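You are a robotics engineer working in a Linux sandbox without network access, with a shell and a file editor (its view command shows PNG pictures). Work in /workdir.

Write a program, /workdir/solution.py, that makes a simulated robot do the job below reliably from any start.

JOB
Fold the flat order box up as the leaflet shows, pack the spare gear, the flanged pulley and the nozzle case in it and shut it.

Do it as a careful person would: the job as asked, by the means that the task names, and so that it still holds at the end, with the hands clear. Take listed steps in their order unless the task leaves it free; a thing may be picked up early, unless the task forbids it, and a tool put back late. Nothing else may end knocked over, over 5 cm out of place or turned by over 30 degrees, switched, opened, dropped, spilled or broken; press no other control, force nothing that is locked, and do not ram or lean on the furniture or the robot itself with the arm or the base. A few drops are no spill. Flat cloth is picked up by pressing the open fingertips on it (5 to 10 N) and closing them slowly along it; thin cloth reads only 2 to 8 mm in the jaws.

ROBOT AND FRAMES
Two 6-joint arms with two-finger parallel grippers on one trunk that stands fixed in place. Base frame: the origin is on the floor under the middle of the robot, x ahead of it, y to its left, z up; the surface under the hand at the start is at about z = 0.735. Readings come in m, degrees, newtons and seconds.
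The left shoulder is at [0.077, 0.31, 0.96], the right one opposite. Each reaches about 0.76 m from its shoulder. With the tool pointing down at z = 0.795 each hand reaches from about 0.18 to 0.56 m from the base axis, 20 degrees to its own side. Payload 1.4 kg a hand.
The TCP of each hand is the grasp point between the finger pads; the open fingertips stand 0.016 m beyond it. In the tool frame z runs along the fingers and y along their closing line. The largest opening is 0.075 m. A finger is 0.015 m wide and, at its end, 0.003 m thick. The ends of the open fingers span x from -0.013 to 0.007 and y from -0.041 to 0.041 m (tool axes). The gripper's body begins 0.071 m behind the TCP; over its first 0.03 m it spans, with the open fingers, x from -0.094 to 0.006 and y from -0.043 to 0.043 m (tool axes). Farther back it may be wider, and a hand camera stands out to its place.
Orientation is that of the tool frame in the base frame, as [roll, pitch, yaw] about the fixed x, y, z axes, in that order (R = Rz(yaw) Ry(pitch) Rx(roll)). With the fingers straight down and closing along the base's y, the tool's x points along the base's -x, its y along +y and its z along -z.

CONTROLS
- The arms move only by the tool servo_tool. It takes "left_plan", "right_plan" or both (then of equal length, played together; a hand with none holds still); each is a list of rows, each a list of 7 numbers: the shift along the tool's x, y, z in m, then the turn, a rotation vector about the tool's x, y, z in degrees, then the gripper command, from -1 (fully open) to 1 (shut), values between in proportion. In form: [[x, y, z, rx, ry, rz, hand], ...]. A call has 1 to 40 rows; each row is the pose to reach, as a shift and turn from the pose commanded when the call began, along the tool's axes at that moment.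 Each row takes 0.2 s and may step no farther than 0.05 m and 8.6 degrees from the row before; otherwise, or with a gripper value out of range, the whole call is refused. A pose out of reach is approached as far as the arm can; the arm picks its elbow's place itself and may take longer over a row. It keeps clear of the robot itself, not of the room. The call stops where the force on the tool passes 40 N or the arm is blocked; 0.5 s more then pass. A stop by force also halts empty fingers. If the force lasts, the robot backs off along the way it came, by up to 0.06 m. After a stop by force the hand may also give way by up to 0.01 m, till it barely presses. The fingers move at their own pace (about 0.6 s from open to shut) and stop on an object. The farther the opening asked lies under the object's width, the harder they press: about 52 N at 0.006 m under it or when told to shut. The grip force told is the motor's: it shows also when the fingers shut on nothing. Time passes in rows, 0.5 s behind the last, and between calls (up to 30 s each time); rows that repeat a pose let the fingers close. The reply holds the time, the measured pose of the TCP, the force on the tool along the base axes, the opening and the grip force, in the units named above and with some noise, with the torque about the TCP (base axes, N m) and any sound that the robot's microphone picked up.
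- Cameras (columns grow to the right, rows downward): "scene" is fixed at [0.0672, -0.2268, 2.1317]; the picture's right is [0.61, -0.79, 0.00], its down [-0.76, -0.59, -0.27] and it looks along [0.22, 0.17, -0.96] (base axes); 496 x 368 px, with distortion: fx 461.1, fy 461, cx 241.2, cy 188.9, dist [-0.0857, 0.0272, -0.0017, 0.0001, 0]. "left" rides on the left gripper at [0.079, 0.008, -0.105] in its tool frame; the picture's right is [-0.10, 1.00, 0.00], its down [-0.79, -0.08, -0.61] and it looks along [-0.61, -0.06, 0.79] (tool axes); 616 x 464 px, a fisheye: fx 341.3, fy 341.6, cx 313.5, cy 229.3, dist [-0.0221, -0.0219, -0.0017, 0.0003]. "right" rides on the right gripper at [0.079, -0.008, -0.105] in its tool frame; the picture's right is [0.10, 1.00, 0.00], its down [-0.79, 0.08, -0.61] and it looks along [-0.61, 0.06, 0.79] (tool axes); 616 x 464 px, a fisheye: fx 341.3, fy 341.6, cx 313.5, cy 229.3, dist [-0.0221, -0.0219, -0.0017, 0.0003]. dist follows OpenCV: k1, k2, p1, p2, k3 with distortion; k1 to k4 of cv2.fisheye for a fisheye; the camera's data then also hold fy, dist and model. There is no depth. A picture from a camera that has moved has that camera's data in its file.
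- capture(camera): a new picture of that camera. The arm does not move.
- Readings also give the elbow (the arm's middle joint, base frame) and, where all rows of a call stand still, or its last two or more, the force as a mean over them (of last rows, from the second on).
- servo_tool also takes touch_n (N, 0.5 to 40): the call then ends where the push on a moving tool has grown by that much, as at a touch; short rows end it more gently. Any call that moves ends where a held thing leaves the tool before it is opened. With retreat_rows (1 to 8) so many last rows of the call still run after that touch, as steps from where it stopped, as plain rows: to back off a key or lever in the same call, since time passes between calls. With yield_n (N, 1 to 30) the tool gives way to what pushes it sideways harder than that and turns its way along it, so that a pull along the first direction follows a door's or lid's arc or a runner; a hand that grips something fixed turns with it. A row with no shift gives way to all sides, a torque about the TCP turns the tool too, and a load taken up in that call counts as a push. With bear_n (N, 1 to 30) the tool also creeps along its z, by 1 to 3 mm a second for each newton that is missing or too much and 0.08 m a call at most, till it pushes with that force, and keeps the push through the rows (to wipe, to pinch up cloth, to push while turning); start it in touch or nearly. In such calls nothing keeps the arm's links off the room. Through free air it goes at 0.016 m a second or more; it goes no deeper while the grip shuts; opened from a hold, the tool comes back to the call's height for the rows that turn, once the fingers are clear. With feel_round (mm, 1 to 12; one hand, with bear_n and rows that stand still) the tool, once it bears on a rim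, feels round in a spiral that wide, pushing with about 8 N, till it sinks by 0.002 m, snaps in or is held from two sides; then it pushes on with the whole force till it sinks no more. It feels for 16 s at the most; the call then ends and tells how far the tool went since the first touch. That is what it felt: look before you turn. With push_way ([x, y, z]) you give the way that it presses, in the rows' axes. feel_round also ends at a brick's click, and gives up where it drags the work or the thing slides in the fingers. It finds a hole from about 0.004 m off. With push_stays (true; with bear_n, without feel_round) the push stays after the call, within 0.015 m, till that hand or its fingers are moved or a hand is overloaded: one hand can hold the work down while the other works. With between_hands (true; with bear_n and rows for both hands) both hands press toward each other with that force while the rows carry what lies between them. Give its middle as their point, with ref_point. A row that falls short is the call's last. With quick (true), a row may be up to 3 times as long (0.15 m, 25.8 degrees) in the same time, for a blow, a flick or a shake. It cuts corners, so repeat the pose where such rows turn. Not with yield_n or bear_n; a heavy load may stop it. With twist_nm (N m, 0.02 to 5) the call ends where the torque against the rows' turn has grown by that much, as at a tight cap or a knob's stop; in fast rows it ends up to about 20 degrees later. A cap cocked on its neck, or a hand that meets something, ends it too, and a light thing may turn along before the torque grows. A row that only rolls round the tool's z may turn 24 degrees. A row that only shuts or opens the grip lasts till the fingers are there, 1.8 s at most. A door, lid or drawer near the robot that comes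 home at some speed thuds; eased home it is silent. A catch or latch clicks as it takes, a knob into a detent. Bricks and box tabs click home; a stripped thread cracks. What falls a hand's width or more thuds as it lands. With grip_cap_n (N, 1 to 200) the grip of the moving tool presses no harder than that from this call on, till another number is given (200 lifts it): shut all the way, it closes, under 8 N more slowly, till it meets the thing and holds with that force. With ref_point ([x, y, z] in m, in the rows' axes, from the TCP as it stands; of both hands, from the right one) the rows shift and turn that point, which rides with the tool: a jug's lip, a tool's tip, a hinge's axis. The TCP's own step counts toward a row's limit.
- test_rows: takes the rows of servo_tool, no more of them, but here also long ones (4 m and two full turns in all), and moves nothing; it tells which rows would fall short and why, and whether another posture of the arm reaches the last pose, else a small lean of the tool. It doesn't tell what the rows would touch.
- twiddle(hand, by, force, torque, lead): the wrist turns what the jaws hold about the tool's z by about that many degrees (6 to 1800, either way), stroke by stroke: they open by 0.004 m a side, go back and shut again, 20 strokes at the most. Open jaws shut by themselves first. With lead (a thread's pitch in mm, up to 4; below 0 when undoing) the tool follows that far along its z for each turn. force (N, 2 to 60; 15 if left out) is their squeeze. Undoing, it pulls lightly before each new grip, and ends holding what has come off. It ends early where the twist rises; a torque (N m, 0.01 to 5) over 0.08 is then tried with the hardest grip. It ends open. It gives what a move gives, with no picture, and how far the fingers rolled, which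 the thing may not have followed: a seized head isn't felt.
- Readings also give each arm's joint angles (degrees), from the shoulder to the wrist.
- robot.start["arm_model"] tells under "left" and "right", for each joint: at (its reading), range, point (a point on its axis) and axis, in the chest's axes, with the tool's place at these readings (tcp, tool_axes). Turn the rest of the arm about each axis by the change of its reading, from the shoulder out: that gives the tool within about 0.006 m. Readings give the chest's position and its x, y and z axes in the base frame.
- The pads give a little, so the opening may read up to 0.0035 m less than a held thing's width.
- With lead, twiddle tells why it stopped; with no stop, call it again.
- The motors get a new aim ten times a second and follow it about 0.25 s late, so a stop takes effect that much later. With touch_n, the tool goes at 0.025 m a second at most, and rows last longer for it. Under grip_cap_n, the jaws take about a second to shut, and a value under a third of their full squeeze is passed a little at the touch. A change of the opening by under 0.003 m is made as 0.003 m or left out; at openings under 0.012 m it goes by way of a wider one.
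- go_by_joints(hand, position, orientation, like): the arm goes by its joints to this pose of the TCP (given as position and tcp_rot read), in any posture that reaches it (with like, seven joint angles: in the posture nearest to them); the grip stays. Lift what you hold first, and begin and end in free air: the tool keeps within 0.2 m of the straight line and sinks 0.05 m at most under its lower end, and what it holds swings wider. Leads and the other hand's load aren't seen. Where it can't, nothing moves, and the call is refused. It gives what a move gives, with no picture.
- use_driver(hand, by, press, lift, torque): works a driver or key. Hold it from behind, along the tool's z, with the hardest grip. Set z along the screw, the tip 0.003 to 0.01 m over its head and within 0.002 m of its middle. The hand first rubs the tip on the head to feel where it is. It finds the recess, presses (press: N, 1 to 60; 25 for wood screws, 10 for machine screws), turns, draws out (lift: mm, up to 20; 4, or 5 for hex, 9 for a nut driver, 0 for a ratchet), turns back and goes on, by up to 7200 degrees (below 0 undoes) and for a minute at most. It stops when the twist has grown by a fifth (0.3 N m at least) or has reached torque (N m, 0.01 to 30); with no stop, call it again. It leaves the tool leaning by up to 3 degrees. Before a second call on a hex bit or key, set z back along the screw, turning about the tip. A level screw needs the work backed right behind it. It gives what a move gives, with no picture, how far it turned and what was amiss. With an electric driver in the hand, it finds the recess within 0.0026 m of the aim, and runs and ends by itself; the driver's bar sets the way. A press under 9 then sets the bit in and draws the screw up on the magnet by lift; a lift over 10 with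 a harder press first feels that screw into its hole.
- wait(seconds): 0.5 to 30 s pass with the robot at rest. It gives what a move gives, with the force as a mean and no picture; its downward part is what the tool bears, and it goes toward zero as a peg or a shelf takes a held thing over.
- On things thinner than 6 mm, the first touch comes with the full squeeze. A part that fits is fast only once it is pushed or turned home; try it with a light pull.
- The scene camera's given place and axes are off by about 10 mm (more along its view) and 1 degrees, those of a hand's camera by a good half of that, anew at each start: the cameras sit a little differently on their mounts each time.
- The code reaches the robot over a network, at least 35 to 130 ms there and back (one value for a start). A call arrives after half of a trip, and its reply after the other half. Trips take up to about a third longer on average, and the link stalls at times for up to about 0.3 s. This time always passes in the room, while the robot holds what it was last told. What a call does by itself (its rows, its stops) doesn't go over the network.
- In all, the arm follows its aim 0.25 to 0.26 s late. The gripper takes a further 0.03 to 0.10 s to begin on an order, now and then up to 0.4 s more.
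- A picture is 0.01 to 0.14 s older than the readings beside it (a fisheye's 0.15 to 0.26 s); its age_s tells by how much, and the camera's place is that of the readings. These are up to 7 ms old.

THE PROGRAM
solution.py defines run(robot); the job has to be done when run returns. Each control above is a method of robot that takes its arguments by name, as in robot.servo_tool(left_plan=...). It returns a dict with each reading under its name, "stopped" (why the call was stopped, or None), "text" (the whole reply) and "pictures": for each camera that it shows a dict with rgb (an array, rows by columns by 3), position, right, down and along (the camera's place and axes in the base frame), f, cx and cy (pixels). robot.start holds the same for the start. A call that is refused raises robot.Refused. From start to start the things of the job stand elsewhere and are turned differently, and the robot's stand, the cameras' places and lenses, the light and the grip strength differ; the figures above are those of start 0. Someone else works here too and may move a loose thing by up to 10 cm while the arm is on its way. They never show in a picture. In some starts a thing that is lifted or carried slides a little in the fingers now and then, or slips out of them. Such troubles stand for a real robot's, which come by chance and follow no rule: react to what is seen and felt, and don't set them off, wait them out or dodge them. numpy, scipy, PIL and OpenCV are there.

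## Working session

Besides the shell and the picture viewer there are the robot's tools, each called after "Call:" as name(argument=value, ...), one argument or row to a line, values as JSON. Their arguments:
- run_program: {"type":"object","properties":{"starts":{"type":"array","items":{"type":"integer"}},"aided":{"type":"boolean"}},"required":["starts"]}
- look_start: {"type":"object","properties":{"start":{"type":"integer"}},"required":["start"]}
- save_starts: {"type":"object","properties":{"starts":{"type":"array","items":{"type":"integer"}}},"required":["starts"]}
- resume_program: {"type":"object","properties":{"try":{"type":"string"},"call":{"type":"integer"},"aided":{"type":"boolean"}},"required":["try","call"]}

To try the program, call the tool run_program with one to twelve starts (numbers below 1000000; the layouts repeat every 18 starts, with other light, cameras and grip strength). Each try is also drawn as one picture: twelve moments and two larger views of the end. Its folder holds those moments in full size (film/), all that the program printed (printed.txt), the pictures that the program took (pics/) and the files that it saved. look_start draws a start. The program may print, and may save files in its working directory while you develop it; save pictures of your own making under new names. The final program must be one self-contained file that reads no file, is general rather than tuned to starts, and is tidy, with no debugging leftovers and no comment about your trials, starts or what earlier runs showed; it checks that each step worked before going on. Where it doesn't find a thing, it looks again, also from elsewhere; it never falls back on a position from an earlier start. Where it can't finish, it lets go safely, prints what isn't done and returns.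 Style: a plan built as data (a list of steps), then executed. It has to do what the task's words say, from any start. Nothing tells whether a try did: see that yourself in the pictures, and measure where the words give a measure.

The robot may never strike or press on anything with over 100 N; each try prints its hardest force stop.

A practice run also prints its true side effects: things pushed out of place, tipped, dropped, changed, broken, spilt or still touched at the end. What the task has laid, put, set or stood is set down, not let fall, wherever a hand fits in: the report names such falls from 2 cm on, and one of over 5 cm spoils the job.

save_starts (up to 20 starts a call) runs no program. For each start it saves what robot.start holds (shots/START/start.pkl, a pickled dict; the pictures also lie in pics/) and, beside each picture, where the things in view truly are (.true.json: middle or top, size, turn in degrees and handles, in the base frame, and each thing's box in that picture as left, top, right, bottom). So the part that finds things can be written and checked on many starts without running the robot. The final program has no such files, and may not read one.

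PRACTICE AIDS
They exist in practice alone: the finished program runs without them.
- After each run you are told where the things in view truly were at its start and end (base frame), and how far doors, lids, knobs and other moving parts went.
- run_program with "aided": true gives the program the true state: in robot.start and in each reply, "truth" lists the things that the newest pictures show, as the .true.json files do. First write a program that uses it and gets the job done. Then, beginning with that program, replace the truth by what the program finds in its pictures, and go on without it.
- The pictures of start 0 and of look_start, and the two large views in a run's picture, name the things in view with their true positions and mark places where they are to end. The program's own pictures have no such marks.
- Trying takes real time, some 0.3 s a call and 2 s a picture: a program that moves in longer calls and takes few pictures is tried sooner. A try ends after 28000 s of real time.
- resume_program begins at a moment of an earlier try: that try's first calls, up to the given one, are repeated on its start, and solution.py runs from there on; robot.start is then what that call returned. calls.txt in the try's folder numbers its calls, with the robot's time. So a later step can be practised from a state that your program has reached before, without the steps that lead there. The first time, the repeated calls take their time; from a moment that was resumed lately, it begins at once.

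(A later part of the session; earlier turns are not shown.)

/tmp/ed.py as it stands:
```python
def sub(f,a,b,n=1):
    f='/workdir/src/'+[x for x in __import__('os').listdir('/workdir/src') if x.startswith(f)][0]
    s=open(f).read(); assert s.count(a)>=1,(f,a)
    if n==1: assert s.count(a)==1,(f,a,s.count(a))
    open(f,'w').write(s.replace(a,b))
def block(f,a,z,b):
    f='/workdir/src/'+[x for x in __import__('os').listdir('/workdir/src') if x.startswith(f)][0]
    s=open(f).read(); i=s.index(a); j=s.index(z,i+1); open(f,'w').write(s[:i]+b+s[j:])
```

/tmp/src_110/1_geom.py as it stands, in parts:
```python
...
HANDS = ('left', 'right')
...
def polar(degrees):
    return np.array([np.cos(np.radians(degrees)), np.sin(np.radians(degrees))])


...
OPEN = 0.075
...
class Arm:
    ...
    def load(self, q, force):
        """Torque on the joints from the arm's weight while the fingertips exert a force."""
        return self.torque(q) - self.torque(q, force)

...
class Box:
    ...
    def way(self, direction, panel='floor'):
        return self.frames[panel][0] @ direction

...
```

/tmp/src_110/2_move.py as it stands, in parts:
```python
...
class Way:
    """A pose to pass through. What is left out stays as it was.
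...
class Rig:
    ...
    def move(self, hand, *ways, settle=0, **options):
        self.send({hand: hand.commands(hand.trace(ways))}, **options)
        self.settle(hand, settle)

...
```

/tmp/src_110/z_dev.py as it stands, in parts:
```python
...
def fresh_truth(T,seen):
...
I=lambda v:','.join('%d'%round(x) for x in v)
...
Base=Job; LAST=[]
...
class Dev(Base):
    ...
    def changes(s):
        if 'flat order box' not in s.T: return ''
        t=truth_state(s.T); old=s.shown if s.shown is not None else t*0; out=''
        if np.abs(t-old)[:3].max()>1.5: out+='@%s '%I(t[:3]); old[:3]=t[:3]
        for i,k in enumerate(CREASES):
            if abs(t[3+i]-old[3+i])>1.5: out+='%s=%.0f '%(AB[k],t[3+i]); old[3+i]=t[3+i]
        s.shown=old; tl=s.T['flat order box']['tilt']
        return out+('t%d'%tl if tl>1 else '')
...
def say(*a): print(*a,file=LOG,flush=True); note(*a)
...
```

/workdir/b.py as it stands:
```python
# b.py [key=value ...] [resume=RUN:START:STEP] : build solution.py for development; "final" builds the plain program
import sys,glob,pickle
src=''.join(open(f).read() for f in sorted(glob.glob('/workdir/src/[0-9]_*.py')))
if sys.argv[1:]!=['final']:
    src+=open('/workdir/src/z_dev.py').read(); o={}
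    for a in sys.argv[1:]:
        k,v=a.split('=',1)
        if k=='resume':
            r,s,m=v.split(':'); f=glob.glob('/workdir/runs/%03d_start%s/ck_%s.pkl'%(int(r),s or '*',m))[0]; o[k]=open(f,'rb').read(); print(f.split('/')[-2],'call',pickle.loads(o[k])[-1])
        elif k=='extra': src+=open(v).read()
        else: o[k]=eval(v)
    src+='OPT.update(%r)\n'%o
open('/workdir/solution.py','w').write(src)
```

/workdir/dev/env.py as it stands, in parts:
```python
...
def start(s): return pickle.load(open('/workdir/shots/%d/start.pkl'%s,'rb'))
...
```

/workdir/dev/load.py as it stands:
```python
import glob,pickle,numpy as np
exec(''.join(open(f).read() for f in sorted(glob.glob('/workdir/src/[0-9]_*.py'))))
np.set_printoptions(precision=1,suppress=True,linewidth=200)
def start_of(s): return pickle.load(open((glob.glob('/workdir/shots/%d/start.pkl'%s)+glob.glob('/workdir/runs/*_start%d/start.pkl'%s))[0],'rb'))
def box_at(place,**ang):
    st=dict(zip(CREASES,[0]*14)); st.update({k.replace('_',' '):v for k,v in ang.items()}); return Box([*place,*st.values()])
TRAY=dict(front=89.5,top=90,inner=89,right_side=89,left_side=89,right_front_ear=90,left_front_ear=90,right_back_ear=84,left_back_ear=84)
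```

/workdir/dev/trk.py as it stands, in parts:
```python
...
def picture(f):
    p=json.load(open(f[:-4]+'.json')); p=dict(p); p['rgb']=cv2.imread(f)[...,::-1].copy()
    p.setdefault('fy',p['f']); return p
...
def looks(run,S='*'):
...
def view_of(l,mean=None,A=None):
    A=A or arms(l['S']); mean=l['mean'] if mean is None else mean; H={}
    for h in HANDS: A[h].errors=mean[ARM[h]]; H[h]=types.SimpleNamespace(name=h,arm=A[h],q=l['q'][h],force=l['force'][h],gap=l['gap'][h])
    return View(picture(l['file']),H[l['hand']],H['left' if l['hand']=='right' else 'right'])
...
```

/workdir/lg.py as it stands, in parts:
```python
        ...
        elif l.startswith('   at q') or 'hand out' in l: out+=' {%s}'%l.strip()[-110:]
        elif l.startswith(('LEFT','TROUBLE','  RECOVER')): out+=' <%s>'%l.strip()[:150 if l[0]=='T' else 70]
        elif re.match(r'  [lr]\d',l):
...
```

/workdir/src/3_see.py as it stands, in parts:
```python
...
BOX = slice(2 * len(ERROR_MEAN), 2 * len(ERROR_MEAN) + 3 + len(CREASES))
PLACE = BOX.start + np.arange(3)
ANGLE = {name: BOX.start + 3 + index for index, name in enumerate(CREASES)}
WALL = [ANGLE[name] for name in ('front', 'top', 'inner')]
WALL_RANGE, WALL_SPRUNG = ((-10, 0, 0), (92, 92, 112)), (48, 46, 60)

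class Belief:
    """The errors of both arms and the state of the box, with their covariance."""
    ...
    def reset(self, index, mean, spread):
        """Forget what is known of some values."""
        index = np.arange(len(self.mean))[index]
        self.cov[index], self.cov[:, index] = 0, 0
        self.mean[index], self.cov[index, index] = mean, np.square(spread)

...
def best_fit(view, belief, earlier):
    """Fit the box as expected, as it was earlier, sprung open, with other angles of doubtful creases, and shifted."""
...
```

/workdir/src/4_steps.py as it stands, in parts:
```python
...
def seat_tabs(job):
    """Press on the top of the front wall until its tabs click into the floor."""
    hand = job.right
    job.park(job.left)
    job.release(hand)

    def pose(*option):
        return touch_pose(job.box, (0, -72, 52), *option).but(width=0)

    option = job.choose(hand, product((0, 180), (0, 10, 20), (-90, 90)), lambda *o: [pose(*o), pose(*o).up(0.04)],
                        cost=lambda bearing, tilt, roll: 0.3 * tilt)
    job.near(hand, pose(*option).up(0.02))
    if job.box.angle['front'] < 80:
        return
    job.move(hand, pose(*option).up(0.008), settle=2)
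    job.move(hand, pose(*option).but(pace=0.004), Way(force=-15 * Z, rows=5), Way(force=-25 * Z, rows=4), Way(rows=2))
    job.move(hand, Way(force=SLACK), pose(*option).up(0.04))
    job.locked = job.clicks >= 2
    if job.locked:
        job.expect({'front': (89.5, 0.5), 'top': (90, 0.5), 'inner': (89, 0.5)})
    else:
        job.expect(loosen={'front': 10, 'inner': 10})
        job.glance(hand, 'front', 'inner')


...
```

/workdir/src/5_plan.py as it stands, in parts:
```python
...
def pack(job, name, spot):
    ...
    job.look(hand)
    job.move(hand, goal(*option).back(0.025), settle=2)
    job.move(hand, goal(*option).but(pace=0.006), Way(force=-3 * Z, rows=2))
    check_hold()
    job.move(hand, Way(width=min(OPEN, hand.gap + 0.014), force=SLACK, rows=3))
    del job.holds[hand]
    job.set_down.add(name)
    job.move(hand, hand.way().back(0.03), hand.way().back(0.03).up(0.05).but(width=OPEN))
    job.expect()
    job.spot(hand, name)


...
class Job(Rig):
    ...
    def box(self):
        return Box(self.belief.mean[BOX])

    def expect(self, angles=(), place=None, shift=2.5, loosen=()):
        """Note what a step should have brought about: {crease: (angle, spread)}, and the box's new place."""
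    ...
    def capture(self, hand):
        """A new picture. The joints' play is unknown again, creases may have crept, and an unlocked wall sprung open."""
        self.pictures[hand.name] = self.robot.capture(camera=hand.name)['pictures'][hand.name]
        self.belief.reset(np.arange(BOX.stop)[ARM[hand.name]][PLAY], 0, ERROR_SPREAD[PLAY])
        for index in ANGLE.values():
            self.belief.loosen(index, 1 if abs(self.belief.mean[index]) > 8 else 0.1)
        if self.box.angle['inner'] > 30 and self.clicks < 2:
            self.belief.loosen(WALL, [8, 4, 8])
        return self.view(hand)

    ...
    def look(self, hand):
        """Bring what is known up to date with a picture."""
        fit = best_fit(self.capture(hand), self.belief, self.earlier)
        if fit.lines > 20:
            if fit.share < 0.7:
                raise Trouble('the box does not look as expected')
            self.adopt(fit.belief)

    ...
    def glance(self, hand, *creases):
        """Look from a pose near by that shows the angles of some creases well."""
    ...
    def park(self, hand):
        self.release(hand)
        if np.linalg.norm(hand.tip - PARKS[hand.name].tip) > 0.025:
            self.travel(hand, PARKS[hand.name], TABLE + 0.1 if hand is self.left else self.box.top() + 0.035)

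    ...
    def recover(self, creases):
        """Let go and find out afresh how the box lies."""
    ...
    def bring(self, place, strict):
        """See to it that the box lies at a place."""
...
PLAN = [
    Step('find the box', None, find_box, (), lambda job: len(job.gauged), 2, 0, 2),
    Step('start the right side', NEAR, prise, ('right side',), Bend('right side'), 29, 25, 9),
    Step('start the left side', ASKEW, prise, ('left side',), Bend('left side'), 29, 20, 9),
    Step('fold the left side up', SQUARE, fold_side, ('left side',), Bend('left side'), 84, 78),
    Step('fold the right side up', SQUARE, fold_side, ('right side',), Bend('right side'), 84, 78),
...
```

Call:
resume_program(
  try="110_start52",
  call=296,
  aided=true,
)

```text
start 52: the program ran to its end; ended at 813 s after 63 calls; force stops 0; side effects: none; picture: runs/113_start52/film.png
truly, at the start (base frame, m): flat order box middle [0.483, -0.194, 0.736], turned 169.0 degrees; spare gear middle [0.419, 0.177, 0.754], turned -96.0 degrees; flat order box inside top [0.482, -0.196, 0.738], turned 169.0 degrees; flanged pulley middle [0.501, 0.168, 0.754], turned -96.0 degrees; nozzle case middle [0.584, 0.159, 0.754], turned -92.0 degrees; order board middle [0.496, 0.169, 0.74], turned -96.0 degrees; flat order box right side middle [0.369, -0.173, 0.736], turned to 0.0 degrees (shut 90.0, open 0.0); flat order box right front ear middle [0.388, -0.072, 0.736], turned to -0.0 degrees (shut 90.0, open 0.0); flat order box right back ear middle [0.351, -0.271, 0.736], turned to 0.0 degrees (shut 90.0, open 0.0); flat order box inner wall middle [0.511, -0.042, 0.736], turned to 0.0 degrees (shut 90.0, open 0.0); flat order box front wall middle [0.501, -0.095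, 0.736], turned to -0.0 degrees (shut 90.0, open 0.0); flat order box back wall middle [0.464, -0.293, 0.736], turned to -0.0 degrees (shut 90.0, open 0.0); flat order box wall top middle [0.506, -0.068, 0.736], turned to -0.0 degrees (shut 90.0, open 0.0); flat order box right lid wing middle [0.342, -0.37, 0.736], turned to 0.0 degrees (shut 90.0, open 0.0); flat order box lid middle [0.446, -0.387, 0.736], turned to 0.0 degrees (shut 90.0, open 0.0); flat order box left side middle [0.596, -0.215, 0.736], turned to 0.0 degrees (shut 90.0, open 0.0)
truly, at the end (base frame, m): flat order box middle [0.406, -0.161, 0.736], turned -166.0 degrees; spare gear middle [0.419, 0.177, 0.754], turned -96.0 degrees; flat order box inside top [0.406, -0.163, 0.738], turned -166.0 degrees; flanged pulley middle [0.501, 0.168, 0.754], turned -96.0 degrees; nozzle case middle [0.584, 0.159, 0.754], turned -92.0 degrees; flat order box wall top middle [0.388, -0.09, 0.784], turned to 90.7 degrees (shut 90.0, open 0.0); flat order box inner wall middle [0.388, -0.093, 0.761], turned to 88.5 degrees (shut 90.0, open 0.0); flat order box front wall middle [0.387, -0.087, 0.761], turned to 89.4 degrees (shut 90.0, open 0.0); flat order box right front ear middle [0.327, -0.105, 0.761], turned to 89.6 degrees (shut 90.0, open 0.0); flat order box right side middle [0.317, -0.183, 0.761], turned to 89.3 degrees (shut 90.0, open 0.0); flat order box left side middle [0.495, -0.139, 0.761], turned to 89.3 degrees (shut 90.0, open 0.0); flat order box left back ear middle [0.487, -0.219, 0.761], turned to 83.3 degrees (shut 90.0, open 0.0); flat order box right back ear middle [0.361, -0.252, 0.761], turned to 81.2 degrees (shut 90.0, open 0.0); flat order box back wall middle [0.43,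 -0.259, 0.737], turned to 0.4 degrees (shut 90.0, open 0.0); order board middle [0.496, 0.169, 0.74], turned -96.0 degrees; flat order box lid middle [0.454, -0.351, 0.737], turned to -0.5 degrees (shut 90.0, open 0.0)
truly, parts that move: flat order box right side turns from 90 (shut) to 0 (open) degrees: 0 at the start, 0 to 91.5 on the way, 89.3 at the end; flat order box right front ear turns from 90 (shut) to 0 (open) degrees: -0 at the start, -0 to 104.3 on the way, 89.6 at the end; flat order box right back ear turns from 90 (shut) to 0 (open) degrees: 0 at the start, 0 to 81.3 on the way, 81.2 at the end; flat order box inner wall turns from 90 (shut) to 0 (open) degrees: 0 at the start, 0 to 112.9 on the way, 88.5 at the end; flat order box front wall turns from 90 (shut) to 0 (open) degrees: -0 at the start, -0 to 91.1 on the way, 89.4 at the end; flat order box back wall turns from 90 (shut) to 0 (open) degrees: -0 at the start, -0.3 to 0.6 on the way, 0.4 at the end; flat order box wall top turns from 90 (shut) to 0 (open) degrees: -0 at the start, -0 to 98.2 on the way, 90.7 at the end; flat order box right lid wing turns from 90 (shut) to 0 (open) degrees: 0 at the start, 0 to 0.1 on the way, 0.1 at the end
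```

```bash
cd /workdir; cut -c1-150 runs/113_start52/log.txt | head -120; cat /tmp/w2.out
```

```text
13 press the tabs home (call 299, 668s) 
     r 3,39,52 e 0,-3,5 F 1,1,6 R -2,1,-2 w0 f=52 t=47 i=63 rfe=87 lfe=86 
     r 203,232,218 e 0,3,-3 F 0,0,6 R 2,0,-1 w75 
     l 23,-70,59 e 0,-3,2 F 0,0,0 R 1,1,0 w40 
  l303 n150 .89 f~51 t~50(4) i~62(4) rfe~92 lfe~89(6) |  | E 0,1,0 rfe+5
  RECOVER ['the front wall has sprung open'] 
     l 23,-70,57 e -1,-1,4 F 0,-1,1 R 1,-2,0 w60 
     l 43,-71,88 e -1,0,8 F 1,-1,3 R -1,4,-1 w60 
     l 42,-71,92 e -1,-1,10 F 1,-1,4 R 0,0,-2 w60 
     r 203,233,218 e 0,3,-3 F 0,0,6 R 1,0,0 w75 
     r 203,233,218 e 0,3,-3 F 0,0,6 R 2,0,-1 w75 
     l -15,-451,185 e -2,-1,0 F 0,0,0 R 3,-1,1 w75 
     r 33,4,187 e 0,1,0 F 0,0,0 R -1,-1,-1 w75 
  r313 n189 .90 f~52 t~52(7) i~59(6) lfe~86 |  | E -2,3,0 t+5 i-4 rfe+5
  r313 n189 .92 f~51 t~55(7) i~58(6) lfe~86 |  | E -1,2,0 t+8 i-5 rfe+4
     r 202,238,215 e 0,0,0 F 0,0,-1 R 2,-2,0 w75 
12 roll the front wall over the ears (call 314, 712s) 
   # right 26 90,0,0,1
     r 92,-2,69 e -1,2,-2 F -1,-1,-4 R 0,0,1 w30 
  r316 n122 .92 f~52 t~53(6) i~55(7) |  | E -2,3,0 t+6 i-8 rfe+4
     r 92,-1,58 e 0,1,-1 F 0,-1,-3 R 0,0,2 w30 
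     r 93,0,56 e -1,0,1 F 0,0,-1 R 1,0,1 w30 
     r 92,1,26 e -1,-1,1 F 0,0,-1 R -1,-1,1 w2 
     r 101,-5,26 e 2,0,1 F 0,0,0 R 2,0,-1 w2 @406,-160,194 
     r 102,-5,27 e 1,0,0 F 0,0,2 R 0,-1,-2 w2 
     r 91,0,88 e 0,0,-1 F 0,0,1 R 1,0,-2 w36 
  r323 n129 .93 f~51 t~50(5) i~59(5) rs~90 |  | E -6,1,1 i-4 rfe+5
     r 0,41,22 e 0,-1,0 F -1,0,0 R -2,1,2 w0 
  r325 n127 .89 f~51(5) t~50(6) i~62(6) |  | E -4,1,0 rfe+5
     r -1,39,9 e 1,1,-3 F 0,0,-19 R 0,0,21 w0 
     l 17,-120,120 e -1,-4,1 F -1,0,-1 R 1,-1,0 w75 
  l328 n140 .93 f~51 t~45(4) i~67(4) |  | E -1,0,0 i+4 rfe+4
     l 0,-84,98 e 0,0,-1 F 0,0,-1 R -2,1,0 w75 
  l330 n94 .93 f~50 t~45(4) i~66(4) |  | E 0,1,1 i+3 rfe+4
     l 0,-84,30 e 0,0,-4 F -1,1,-3 R -1,2,1 w75 
     l 0,-84,26 e 0,0,1 F 0,1,-3 R -2,2,1 w75 
     l -1,-70,27 e 1,7,0 F 0,1,-1 R -3,6,0 w75 
     l 0,-44,39 e 0,-9,-5 F 0,2,-2 R -2,5,2 w75 f=86 rs=89 rfe=89 lfe=89 
     l 0,-42,38 e 0,1,-2 F 0,6,1 R -7,16,2 w74 f=89 
     l -1,-46,56 e 1,1,-1 F 0,6,1 R 2,0,0 w75 f=90 
     l 0,-58,47 e 0,0,1 F 1,5,2 R 1,3,1 w46 
     l 0,-55,39 e 0,-1,1 F 0,5,1 R 0,6,-2 w46 t=49 
     l 1,-59,25 e -1,2,6 F 0,1,-1 R -2,4,2 w41 f=87 t=61 i=76 
     l 1,-60,22 e -1,0,2 F 0,1,-1 R -4,8,3 w36 f=89 t=65 i=79 
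     l 1,-65,20 e -1,1,-1 F 0,2,-2 R -6,11,2 w27 t=70 i=86 lfe=91 
     l -1,-73,21 e 1,1,-1 F 0,0,-2 R 2,-3,2 w9 t=67 i=113 
     l 0,-73,19 e 0,0,2 F 0,0,-13 R -2,2,14 w9 t=74 i=106 
     l 1,-73,17 e -1,1,3 F 0,0,0 R 5,-6,-1 w16 i=104 lfe=90 
     l 0,-73,18 e 0,1,2 F 0,0,0 R 4,-5,-2 w16 
     l 1,-73,16 e -1,2,2 F 0,0,-1 R -3,4,2 w9 t=77 
   !! heard: click, click
     l 5,-72,15 e -5,-1,1 F -1,0,-16 R -6,6,16 w10 t=80 i=100 
     l -2,-72,99 e 2,-1,-2 F 0,0,-1 R -3,5,0 w30 t=78 
     l 12,-118,87 e 0,0,4 F 0,0,0 R 4,-5,0 w30 
  l350 n107 .92 f~90 t~82(5) i~89(8) rfe~89(4) lfe~89(4) |  | E 1,3,1 t+4 i-12
     l -40,-443,185 e 2,0,0 F 0,0,0 R 4,-1,1 w75 
     r 6,40,56 e -1,0,1 F 0,0,1 R 1,0,-1 w0 
   # right 32 0,0,90
     r 0,-74,72 e 0,2,0 F 0,0,-2 R -2,-2,2 w0 
  r354 n85 .93 t~81(4) i~98(4) rfe~89(6) lfe~89(6) |  | E -1,2,1 t+3
     r -1,-73,59 e 1,1,1 F 0,1,-2 R 2,1,1 w0 
     r 0,-72,59 e 0,0,1 F 0,0,-1 R 4,3,0 w0 
     r 0,-71,53 e 0,-1,-1 F 0,0,-27 R -1,0,28 w0 t=91 i=88 
     r 2,-71,90 e -2,-1,2 F 0,0,2 R 0,1,-2 w0 
14 raise the back wall and the lid (call 358, 813s) 
TROUBLE stop 
new 110/48/359 s23 n158 0.89   90 | 14 3 0.3 b+3(1) l-5(2) rfe-4(1)
old 110/48/359 s23 n0 0.00    0 | 14 1 0.2 i+8(1) b+4(1) l-4(1) rfe-5(1)
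new 110/49/336 s21 n105 0.89   54 | -3 -2 0.2 b-4(1) l+7(1) fl-3(2) rw+3(1)
old 110/49/336 s21 n0 0.00    0 | -1 -5 0.0 b-3(1) l+7(1) fl-3(1) rw+3(1)
new 110/49/386 s23 n142 0.83   66 | -3 0 0.4 b-8(1) l+7(2) rbe+3(1)
old 110/49/386 s23 n0 0.00    0 | -3 2 0.4 i+7(1) b-6(1) l+8(1)
new 110/50/272 s12 n125 0.95   77 | -4 2 0.3 t+3(5) i-5(5) rfe-5(1) ls-3(2) lfe-4(1)
old 110/50/272 s12 n0 0.00    0 | -4 3 0.5 t+3(1) i-5(1) ls-3(1)
```

```bash
cd /workdir; cat > /tmp/mv.py <<'EOF'
import glob,pickle,numpy as np
for d in sorted(glob.glob('/workdir/runs/*_start*')):
    if int(d.split('/')[-1][:3])<88: continue
    try: L=pickle.load(open(d+'/looks.pkl','rb'))
    except Exception as e: continue
    if not L or L[0]['step']: continue
    out=[]
    for name,step in (('spare gear',21),('flanged pulley',22),('nozzle case',23),('order board',99),('flat order box',1)):
        P=np.array([l['T'][name]['centre'][:2] for l in L if name in l['T'] and l['step']<step])
        if len(P): 
            m=np.linalg.norm(P-P[0],axis=1).max()*1e3
            if m>2: out.append('%s %.0f'%(name,m))
    print(d.split('start')[-1],*out,end='; ')
EOF
python3 /tmp/mv.py; echo; cat /tmp/w2.out | tail -n +9
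```

```text
20 spare gear 259 flanged pulley 244 nozzle case 242; 21 spare gear 233 flanged pulley 252 nozzle case 269; 22; 23; 24 spare gear 279 flanged pulley 285 nozzle case 307; 25; 26 spare gear 248 flanged pulley 268 nozzle case 282; 27; 28 spare gear 288 flanged pulley 304 nozzle case 313; 29; 30; 31 spare gear 277 flanged pulley 264 nozzle case 251; 32 spare gear 337 flanged pulley 310 nozzle case 292; 33 spare gear 326 flanged pulley 282 nozzle case 246; 34 spare gear 308 flanged pulley 299 nozzle case 301; 35 spare gear 316 flanged pulley 290 nozzle case 257; 30; 33; 35; 30; 34; 36; 37; 38 spare gear 32 flanged pulley 33 nozzle case 32 order board 33; 39; 34; 37; 40; 41; 42; 43; 43; 44; 45; 46; 47; 48; 48; 49; 50; 51; 52; 53; 
```

```bash
cd /workdir; cat > /tmp/mv2.py <<'EOF'
import glob,pickle,numpy as np
L=pickle.load(open('/workdir/runs/103_start38/looks.pkl','rb')); last=None
for l in L:
    if 'order board' in l['T']:
        p=np.r_[np.array(l['T']['order board']['centre'][:2])*1e3,l['T']['order board']['yaw']]
        if last is None or np.abs(p-last).max()>1: print(l['step'],l['n'],l['hand'],p,'order board' in l['seen'])
        if 'order board' in l['seen']: seen=l['n']
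        last=p
EOF
python3 /tmp/mv2.py; python3 lg.py 103 38 | cut -c1-900
```

```text
0 3 right [ 484.  120. -101.] True
14 330 left [ 496.  151. -101.] True
38: [] [1] rs21, rs34, [2] rs37, ls18, ls32, [3] rs88, !l94:rs+9 rs45, ls87 lfe-16 lbe-13, [4] rs84 rfe-12 rbe-12, [5] rfe82, [6] rbe83, [7] ls86 lbe81, lbe84, [8] lfe79, [9] t4, t9, [10] t60, [11] f41 t46, [12] f90 t82 i93, [13] [14] b33 l31 fl-4, !r257:b-7l+7 [15] !r260:b+17l+21 ?r260.42 <RECOVER ['the box does not look as expected']> b18 l17, b18 l17, [14] b22 l26 fl1, b22 l27 fl-0, b23 l27 fl0, !r312:b+14l+16 ?r312.52 <RECOVER ['the box does not look as expected']> b65 l46, !r323:b+51l-36 ?r323.50 b92 l15, !r323:b+79l-66 ?r323.27 b6 l104, !r325:b-8l+39 ?r325.41 b112 l21, !r325:b+98l-45 ?r325.29 b17 l55, b66 l23, !r327:b+48l-31 ?r327.59 l48, !r334:l+7 b34 l44, [16] b30 rw79, [17] rw95, [18] lw78, [19] lw88, lw97, [20] b30 l40 fl51, [21] [22] !l412:l+8 [23] <RECOVER ['the left hand cannot reach [0.573, 0.12, 0.79]']> [24] b43 l49 rw87, [25] l56, !l470:rbe-18 l62 fl70, b88 l87 fl88, [26
```

```bash
cd /workdir; cat > /tmp/mv2.py <<'EOF'
import glob,pickle,numpy as np
L=pickle.load(open('/workdir/runs/103_start38/looks.pkl','rb')); last=None
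for l in L:
    if 240<l['n']<340: print(l['step'],l['n'],l['hand'][0],[(k[:6],np.round(np.array(l['T'][k]['centre'][:2])*1e3).tolist(),l['T'][k]['yaw']) for k in ('order board','spare gear','nozzle case','flat order box') if k in l['seen']])
EOF
python3 /tmp/mv2.py | uniq | cut -c1-200; grep -n "!!" runs/103_start38/log.txt | cut -c1-200 | head
```

```text
14 245 l [('spare ', [408.0, 135.0], -101.0), ('nozzle', [571.0, 104.0], -97.0), ('flat o', [406.0, -161.0], -167.0)]
14 257 r [('spare ', [408.0, 135.0], -101.0), ('nozzle', [571.0, 104.0], -97.0), ('flat o', [407.0, -162.0], -167.0)]
15 260 r [('spare ', [408.0, 135.0], -101.0), ('nozzle', [571.0, 104.0], -97.0), ('flat o', [398.0, -113.0], 173.0)]
15 271 r [('spare ', [408.0, 135.0], -101.0), ('nozzle', [571.0, 104.0], -97.0), ('flat o', [395.0, -102.0], 174.0)]
14 274 l [('spare ', [408.0, 135.0], -101.0), ('nozzle', [571.0, 104.0], -97.0), ('flat o', [395.0, -102.0], 174.0)]
14 287 r [('spare ', [408.0, 135.0], -101.0), ('nozzle', [571.0, 104.0], -97.0), ('flat o', [407.0, -153.0], -165.0)]
14 298 r [('spare ', [408.0, 135.0], -101.0), ('nozzle', [571.0, 104.0], -97.0), ('flat o', [413.0, -150.0], -165.0)]
14 309 r [('spare ', [408.0, 135.0], -101.0), ('nozzle', [571.0, 104.0], -97.0), ('flat o', [418.0, -149.0], -165.0)]
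14 312 r [('spare ', [408.0, 135.0], -101.0), ('nozzle', [571.0, 104.0], -97.0), ('flat o', [401.0, -111.0], 174.0)]
14 323 r [('spare ', [419.0, 165.0], -100.0), ('nozzle', [582.0, 134.0], -97.0), ('flat o', [394.0, 19.0], 163.0)]
14 325 r [('spare ', [419.0, 165.0], -100.0), ('nozzle', [582.0, 134.0], -97.0), ('flat o', [374.0, 12.0], 151.0)]
14 327 r [('spare ', [419.0, 165.0], -100.0), ('nozzle', [582.0, 134.0], -97.0), ('flat o', [406.0, 23.0], 171.0)]
14 330 l [('order ', [496.0, 151.0], -101.0), ('spare ', [419.0, 165.0], -100.0), ('nozzle', [582.0, 134.0], -97.0), ('flat o', [406.0, 23.0], 171.0)]
14 334 r [('spare ', [419.0, 165.0], -100.0), ('nozzle', [582.0, 134.0], -97.0), ('flat o', [401.0, -99.0], 174.0)]
22:   !! stopped in row 7 (right hand): the held thing left the tool; the commanded pose is now the measured one
67:   !! heard: click, click
```

```bash
cd /workdir; python3 - <<'EOF'
exec(open('/tmp/ed.py').read())
sub('5',"A new picture. The joints' play is unknown again, creases may have crept, and an unlocked wall sprung open.","A new picture. The joints' play is unknown again, creases may have crept, an unlocked wall sprung open.")
EOF
cat > dev/x_drop.py <<'EOF'
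# open the fingers part of the way while a part is carried
DROPS={21:0.45,22:0.3,23:0.6}
_travel=Base.travel
def travel(s,hand,way,height,settle=0):
    if s.holds.get(hand)=='part' and s.index in DROPS:
        part=DROPS.pop(s.index); tip=hand.tip+(way.tip-hand.tip)*part; tip[2]=height
        _travel(s,hand,Way(tip,hand.rot),height); s.move(hand,Way(width=min(OPEN,hand.gap+0.012),rows=3)); s.move(hand,Way(width=0,rows=3)); say('  DROPPED at',I(tip*1e3))
    _travel(s,hand,way,height,settle)
Base.travel=travel
EOF
python3 b.py verbose=0 resume=110:49:21 extra=dev/x_drop.py; cat /tmp/w2.out | tail -n +9
```

```text
110_start49 call 329
new 110/51/117 s3 n184 0.96  124 | -3 1 -0.5 
old 110/51/117 s3 n0 0.00    0 | -3 1 -0.6 lbe+4(1)
```

Call:
resume_program(
  try="110_start49",
  call=329,
  aided=true,
)

```text
start 49: the program ran to its end; ended at 1160 s after 184 calls; force stops 0; side effects: none; picture: runs/114_start49/film.png
truly, at the start (base frame, m): flat order box middle [0.487, -0.176, 0.736], turned -174.0 degrees; spare gear middle [0.397, 0.159, 0.754], turned -102.0 degrees; flat order box inside top [0.487, -0.178, 0.738], turned -174.0 degrees; flanged pulley middle [0.478, 0.142, 0.754], turned -102.0 degrees; nozzle case middle [0.559, 0.125, 0.754], turned -98.0 degrees; flat order box right front ear middle [0.362, -0.086, 0.736], turned to -0.0 degrees (shut 90.0, open 0.0); flat order box right side middle [0.372, -0.188, 0.736], turned to 0.0 degrees (shut 90.0, open 0.0); flat order box front wall middle [0.477, -0.076, 0.736], turned to -0.0 degrees (shut 90.0, open 0.0); flat order box right back ear middle [0.382, -0.288, 0.736], turned to 0.0 degrees (shut 90.0, open 0.0); flat order box wall top middle [0.474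, -0.049, 0.736], turned to -0.0 degrees (shut 90.0, open 0.0); flat order box inner wall middle [0.471, -0.022, 0.736], turned to 0.0 degrees (shut 90.0, open 0.0); flat order box back wall middle [0.497, -0.277, 0.736], turned to -0.0 degrees (shut 90.0, open 0.0); flat order box right lid wing middle [0.402, -0.385, 0.736], turned to 0.0 degrees (shut 90.0, open 0.0); flat order box left front ear middle [0.592, -0.063, 0.736], turned to -0.0 degrees (shut 90.0, open 0.0); flat order box left side middle [0.602, -0.165, 0.736], turned to 0.0 degrees (shut 90.0, open 0.0); order board middle [0.473, 0.143, 0.74], turned -102.0 degrees
truly, at the end (base frame, m): flat order box inside top [0.399, -0.089, 0.738], turned 175.0 degrees; order board middle [0.473, 0.143, 0.74], turned -102.0 degrees; flat order box wall top middle [0.406, -0.014, 0.785], turned to 89.8 degrees (shut 90.0, open 0.0); flat order box front wall middle [0.406, -0.011, 0.761], turned to 89.4 degrees (shut 90.0, open 0.0); flat order box inner wall middle [0.405, -0.018, 0.761], turned to 89.3 degrees (shut 90.0, open 0.0); flat order box lid flap middle [0.405, -0.022, 0.76], turned to 85.4 degrees (shut 90.0, open 0.0); flat order box right back ear middle [0.328, -0.155, 0.761], turned to 89.7 degrees (shut 90.0, open 0.0); flat order box back wall middle [0.392, -0.165, 0.761], turned to 87.7 degrees (shut 90.0, open 0.0); flat order box right side middle [0.308, -0.079, 0.761], turned to 89.6 degrees (shut 90.0, open 0.0); flat order box right lid wing middle [0.311, -0.084, 0.763], turned to 87.8 degrees (shut 90.0, open 0.0); flat order box lid middle [0.399, -0.094, 0.782], turned to 94.4 degrees (shut 90.0, open 0.0); flat order box left side middle [0.49, -0.095, 0.761], turned to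 89.6 degrees (shut 90.0, open 0.0); flat order box left lid wing middle [0.484, -0.099, 0.764], turned to 93.4 degrees (shut 90.0, open 0.0)
truly, parts that move: flat order box right front ear turns from 90 (shut) to 0 (open) degrees: -0 at the start, -24 to 156.6 on the way, 89.6 at the end; flat order box right side turns from 90 (shut) to 0 (open) degrees: 0 at the start, 0 to 147.8 on the way, 89.6 at the end; flat order box front wall turns from 90 (shut) to 0 (open) degrees: -0 at the start, -6 to 91.3 on the way, 89.4 at the end; flat order box right back ear turns from 90 (shut) to 0 (open) degrees: 0 at the start, -24.1 to 159.3 on the way, 89.7 at the end; flat order box wall top turns from 90 (shut) to 0 (open) degrees: -0 at the start, -0.2 to 98.5 on the way, 89.8 at the end; flat order box inner wall turns from 90 (shut) to 0 (open) degrees: 0 at the start, -0.4 to 110.1 on the way, 89.3 at the end; flat order box back wall turns from 90 (shut) to 0 (open) degrees: -0 at the start, -1.4 to 90.5 on the way, 87.7 at the end; flat order box right lid wing turns from 90 (shut) to 0 (open) degrees: 0 at the start, -0.7 to 167.4 on the way, 87.8 at the end
```

```bash
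cd /workdir; python3 lg.py 114 49 21:26 | cut -c1-130; cat /tmp/w2.out | tail -n +11
```

```text
21 pack the spare gear (call 332, 804s)
part e gear None 397,159,746,78,0
part e gear 397,159,746,157 397,159,746,78,0
l339 n106 .86 rfe~84(3) lfe~89(7) | @402,-94,176 b=32 | E -1,-3,0 l+7 fl-3
part e gear 397,158,746,154 397,159,746,78,0
DROPPED at 380,40,820
RECOVER ['the spare gear is not in the fingers']
r356 n147 .92 b~32 l~35 lfe~89(7) | E -4,0,0 b-3 l+5
r356 n147 .92 b~32 l~35 lfe~89(7) | E -3,-1,0 l+5
part e gear 374,39,736,56 376,44,735,78,0
part e gear 372,41,736,135 376,44,735,78,0
l364 n138 .90 lfe~89(7) | E -3,-1,0 l+4
part e gear 373,42,736,135 376,44,735,78,0
l369 n132 .80 lfe~89(7) | E -4,-1,0 l+5
l376 n139 .88 lfe~89(7) | @400,-95,175 b=30 l=31 rbe=84 rw=84 lbe=84 | E -4,1,-1 l+8 rfe-6 rw+7
part e gear 351,-119,736,91 355,-119,738,12,0
22 pack the flanged pulley (call 376, 893s)
part pulley None 478,142,746,78,0
part pulley 478,143,746,155 478,142,746,78,0
part pulley 476,143,746,154 478,142,746,78,0
l382 n92 .90 b~28 lfe~89(8) | E -4,0,-1 b-4 l+8 fl-3 rw+7
part pulley 479,142,746,141 478,142,746,78,0
DROPPED at 468,71,820
RECOVER ['the flanged pulley is not in the fingers']
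r399 n151 .93 b~29 l~34 lfe~89(8) | E -4,-1,0 b-3 l+6 rw+7
r399 n151 .92 b~29 l~33 lfe~89(8) | E -4,-1,0 b-3 l+6 rw+7
part pulley 449,16,736,122 453,19,735,78,0
part pulley 450,18,736,139 453,19,735,78,0
l406 n126 .84 lfe~89(8) | E -3,1,0 b-3 l+6 fl-3
part pulley 452,20,736,121 453,19,735,78,0
l411 n155 .83 lfe~89(8) | E -3,0,0 b-4 l+8
l418 n154 .89 lfe~89(8) | E -1,2,-1 b-5 l+7
part pulley 437,-125,736,78 439,-121,738,31,0
23 pack the nozzle case (call 418, 977s)
part e case None 559,125,746,82,0
part e case 557,126,746,80 559,125,746,82,0
part e case 560,124,746,82 559,125,746,82,0
l425 n17 .88 lfe~89(8) | E -3,1,-1 b-5 l+7 fl-3 rw+6
part e case 556,124,746,82 559,125,746,82,0
DROPPED at 465,19,820
RECOVER ['the nozzle case is not in the fingers']
r442 n149 .91 b~29 l~34 lfe~89(8) | E -4,0,0 b-4 l+6 rfe-6 rw+6
r442 n149 .93 b~28 l~34 lfe~89(8) | E -3,1,0 b-4 l+7 rfe-6 rw+6
part e case 464,17,736,82 468,19,735,82,0
part e case 464,16,736,82 468,19,735,82,0
l450 n94 .87 lfe~89(8) | E -4,0,0 b-4 l+5 fl-3 rfe-8
part e case 464,18,736,82 468,19,735,82,0
l454 n166 .88 lfe~89(8) | E -4,-1,0 l+4 rfe-8
l460 n148 .88 lfe~89(9) | E -5,0,0 rfe-8
part e case 398,-72,736,174 402,-73,738,175,0
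24 stand the back wall up again (call 460, 1059s)
l462 n159 .93 lfe~89(9) | E -5,0,0 rfe-7
r465 n56 .96 lfe~89(9) | @400,-98,175 i=90 | E -5,2,0 l+5 rfe-7 rw+4
r471 n113 .90 b~46 l~34 lfe~89(9) | b=45 l=35 fl=58 rbe=86 lbe=86 | E -3,1,0 fl-5 rfe-7
25 shut the lid (call 471, 1088s)
l474 n74 .81 lfe~71 | @399,-94,175 | E -3,2,0 fl-5 rw+3 lfe-18
r477 n68 .92 | E -3,2,0 l+4 fl-4 rw+3 lfe-18
l482 n122 .86 b~91 l~59 | b=90 l=60 rbe=90 rw=87 lbe=90 | E -3,2,0 fl-4 lfe-18
l492 n158 .83 l~63 fl~71 | @399,-87,175 b=84 l=68 fl=70 | E -3,-1,0 b+3 lfe-18
l504 n91 .91 b~88 l~86 fl~88(5) | b=87 l=87 fl=91 | E -4,-1,0 lfe-17
26 press the lid home (call 504, 1144s)
l506 n116 .81 fl~88(5) | E -4,-2,0 fl-3 lfe-18
l512 n96 .91 l~92 | l=94 fl=85 | E -4,-1,0 lfe-18
LEFT []

new 110/51/325 s20 n188 0.96  115 | -2 -1 -0.4 b-5(1) l+6(1) rs+4(1)
old 110/51/325 s20 n0 0.00    0 | -3 -2 -0.2 b-4(1) l+6(1) fl-4(1) rs+4(1)
new 110/51/339 s21 n143 0.87   75 | -3 -1 0.1 l+7(2)
old 110/51/339 s21 n0 0.00    0 | -3 -1 0.0 l+7(1)
new 110/53/451 s25 n99 0.86   54 | -15 0 -0.2 t+4(1) b-3(2) l+4(2) fl-6(1) rfe+6(2)
old 110/53/451 s25 n0 0.00    0 | -15 1 -0.0 i-10(1) fl-4(1) rfe+6(1)
new 110/53/461 s25 n131 0.85   69 | -15 2 0.0 i-11(6) rfe+6(2) lfe-10(2)
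old 110/53/461 s25 n0 0.00    0 | -15 2 -0.1 i-11(1) rfe+6(1) lfe-10(1)
new 107/43/363 s21 n127 0.82   63 | -1 -0 0.7 b-4(1) l+9(1) rfe+3(7) rw+3(2)
old 107/43/363 s21 n0 0.00    0 | -1 -0 0.8 b-4(1) l+9(1) rw+3(1)
new 107/43/441 s25 n111 0.88   60 | -1 2 -0.4 b+3(1)
old 107/43/441 s25 n0 0.00    0 | -1 2 -0.5 fl-4(1)
new 107/44/283 s12 n217 0.78   86 | 10 -1 -1.6 f-11(1) t-33(2) i-97(2) rs-7(1) rfe-9(1) ls-4(1) lfe-12(1)
old 107/44/283 s12 n0 0.00    0 | 6 -3 -1.3 f+29(1) t-32(1) i-97(1) rs-8(1) rfe-8(1) ls-4(1) lfe-12(1)
new 107/44/283 s12 n214 0.75   81 | 5 -4 -1.2 f-13(1) t-32(2) i-97(2) rs-8(1) rfe-9(1) ls-4(1) lfe-12(1)
old 107/44/283 s12 n0 0.00    0 | 6 -3 -1.3 f+29(1) t-32(1) i-97(1) rs-8(1) rfe-8(1) ls-4(1) lfe-12(1)
new 107/44/359 s20 n181 0.92  105 | 7 -6 -0.9 t-3(3) i+3(2) b-4(1) l+6(1) rs+4(1) rfe-6(6) lfe-8(2)
old 107/44/359 s20 n0 0.00    0 | 9 -5 -1.2 t-3(1) rs+4(1) rfe-6(1) lfe-8(1)
new 107/46/264 s13 n97 0.93   56 | 2 1 0.5 rfe-9(2)
old 107/46/264 s13 n0 0.00    0 | 1 2 0.5 i+3(1) lbe-3(1)
new 107/46/322 s19 n130 0.92   80 | 2 1 -0.2 t-3(2) i+4(2) b-3(1) l+5(1)
old 107/46/322 s19 n0 0.00    0 | 1 0 -0.2 t-3(1) i+4(1) b-4(1) l+5(1) lfe+6(1)
new 107/47/370 s22 n136 0.84   72 | -10 -2 0.2 rfe+7(2)
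old 107/47/370 s22 n0 0.00    0 | -10 -2 0.2 rfe+7(1) lfe-11(1)
done 546
```

```bash
cd /workdir; cat > /tmp/e5.py <<'EOF'
exec(open('/tmp/ed.py').read())
sub('5',"""        if self.box.angle['inner'] > 30 and self.clicks < 2:
""","""        if self.locked:
            self.belief.reset(TRAY, 89.5, 1)
        elif self.box.angle['inner'] > 30 and self.clicks < 2:
""")
sub('3',"""WALL_RANGE, WALL_SPRUNG""","""TRAY = WALL + [ANGLE[side + ' ' + name] for side in HANDS for name in ('side', 'front ear')]
WALL_RANGE, WALL_SPRUNG""")
sub('4',"""    if job.locked:
        job.expect({'front': (89.5, 0.5), 'top': (90, 0.5), 'inner': (89, 0.5)})
    else:
        job.expect(loosen={'front': 10, 'inner': 10})
        job.glance(hand, 'front', 'inner')
""","""    job.expect()
    job.look(hand)
""")
EOF
python3 /tmp/e5.py
cat > /tmp/w3.py <<'EOF'
exec(open('/workdir/dev/trk.py').read())
def bel(l):
    b=Belief(); b.mean=l['mean'].copy(); b.cov=np.float64(l['cov']); return b
R=[]
for run,S in [(110,49),(110,51),(107,43)]:
    for l in looks(run,S)[::2]:
        if l['step']<14: continue
        b=bel(l); v=view_of(l); t0=time.time(); o=best_fit(v,b,l['earlier']); t1=time.time(); b.reset(TRAY,89.5,1); f=best_fit(v,b,l['earlier']); t2=time.time()
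        t,ok=fresh_truth(l['T'],l['seen']); R.append([[x.share,x.score,*np.abs(x.belief.mean[BOX]-t)[[6,7,8]],dt] for x,dt in((o,t1-t0),(f,t2-t1))])
R=np.array(R); np.set_printoptions(precision=2); print(len(R),R.mean(0),R.min(0),R.max(0))
EOF
OMP_NUM_THREADS=1 python3 /tmp/w3.py
cat > dev/x_move.py <<'EOF'
# move the box with the robot before some steps, and forget that
_perform=perform
def perform(job,step,*before):
    k=[x is step for x in PLAN].index(True); moves=job.__dict__.setdefault('moves',dict(MOVES.get(job.robot.start.get('n',0),MOVES['all'])))
    if k>=job.first and k in moves:
        d=moves.pop(k); say('  SHIFT before',k,d); here=job.belief.mean[PLACE].copy()
        try: job.bring(tuple(here+d),False)
        except Trouble: say('  (shift: %s)'%LAST[-1]); job.recover(())
        job.park(job.left); job.park(job.right); job.belief.mean[PLACE]=here; say('  SHIFTED',job.changes())
    return _perform(job,step,*before)
EOF
```

```text
Traceback (most recent call last):
  File "/tmp/w3.py", line 8, in <module>
    b=bel(l); v=view_of(l); t0=time.time(); o=best_fit(v,b,l['earlier']); t1=time.time(); b.reset(TRAY,89.5,1); f=best_fit(v,b,l['earlier']); t2=time.time()
                                                                                          ~~~~~~~^^^^^^^^^^^^^
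  File "<string>", line 659, in reset
IndexError: only integers, slices (`:`), ellipsis (`...`), numpy.newaxis (`None`) and integer or boolean arrays are valid indices
```

```bash
cd /workdir; sed -i 's/\bTRAY\b/LOCKED/' src/3_see.py src/5_plan.py /tmp/w3.py; OMP_NUM_THREADS=1 python3 /tmp/w3.py
```

```text
50 [[ 0.89 52.86  2.07  3.65  3.47  1.36]
 [ 0.89 52.49  2.02  3.67  3.47  0.4 ]] [[0.   0.   0.16 0.08 0.01 0.27]
 [0.   0.   0.06 0.32 0.   0.02]] [[  0.98 103.52   7.55  10.12  10.96   4.01]
 [  0.98 100.47   8.    10.29  10.98   3.19]]
```

```bash
cd /workdir; cat > dev/x_move.py <<'EOF'
# move the box with the robot before some steps, and forget that
_perform=perform; DONE=set()
def perform(job,step,*before):
    k=[x is step for x in PLAN].index(True); seed=int(job.robot.start['pictures']['left']['rgb'].sum())%100000 if 'SEED' not in globals() else SEED; r=np.random.default_rng(seed)
    steps=STEPS if 'STEPS' in globals() else [r.choice(g) for g in ([1,2,3,4],[5,6,7,8,9],[10,11,12,13,14],[15,16,17,18,19,20],[21,22,24,25,26])]
    if k>=job.first and k in steps and k not in DONE:
        DONE.add(k); here=job.belief.mean[PLACE].copy(); r=np.random.default_rng(seed+k)
        while True:
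            d=np.r_[polar(r.uniform(0,360))*r.uniform(50,100),r.uniform(-15,15)]; p=here+d
            if p[0]>385 and p[1]<(-115 if k<13 else -60): break
        say('  SHIFT before',k,I(d))
        try: job.bring(tuple(p),False)
        except Trouble: say('  (shift: %s)'%LAST[-1]); job.recover(())
        job.park(job.left); job.park(job.right); job.belief.mean[PLACE]=here; say('  SHIFTED',job.changes())
    return _perform(job,step,*before)
EOF
sed -i "s/elif l.startswith(('LEFT','TROUBLE','  RECOVER'))/elif l.startswith(('LEFT','TROUBLE','  RECOVER','  SHIFT ','  (shift'))/" lg.py; python3 b.py verbose=0 extra=dev/x_move.py
```

```text
(no output)
```

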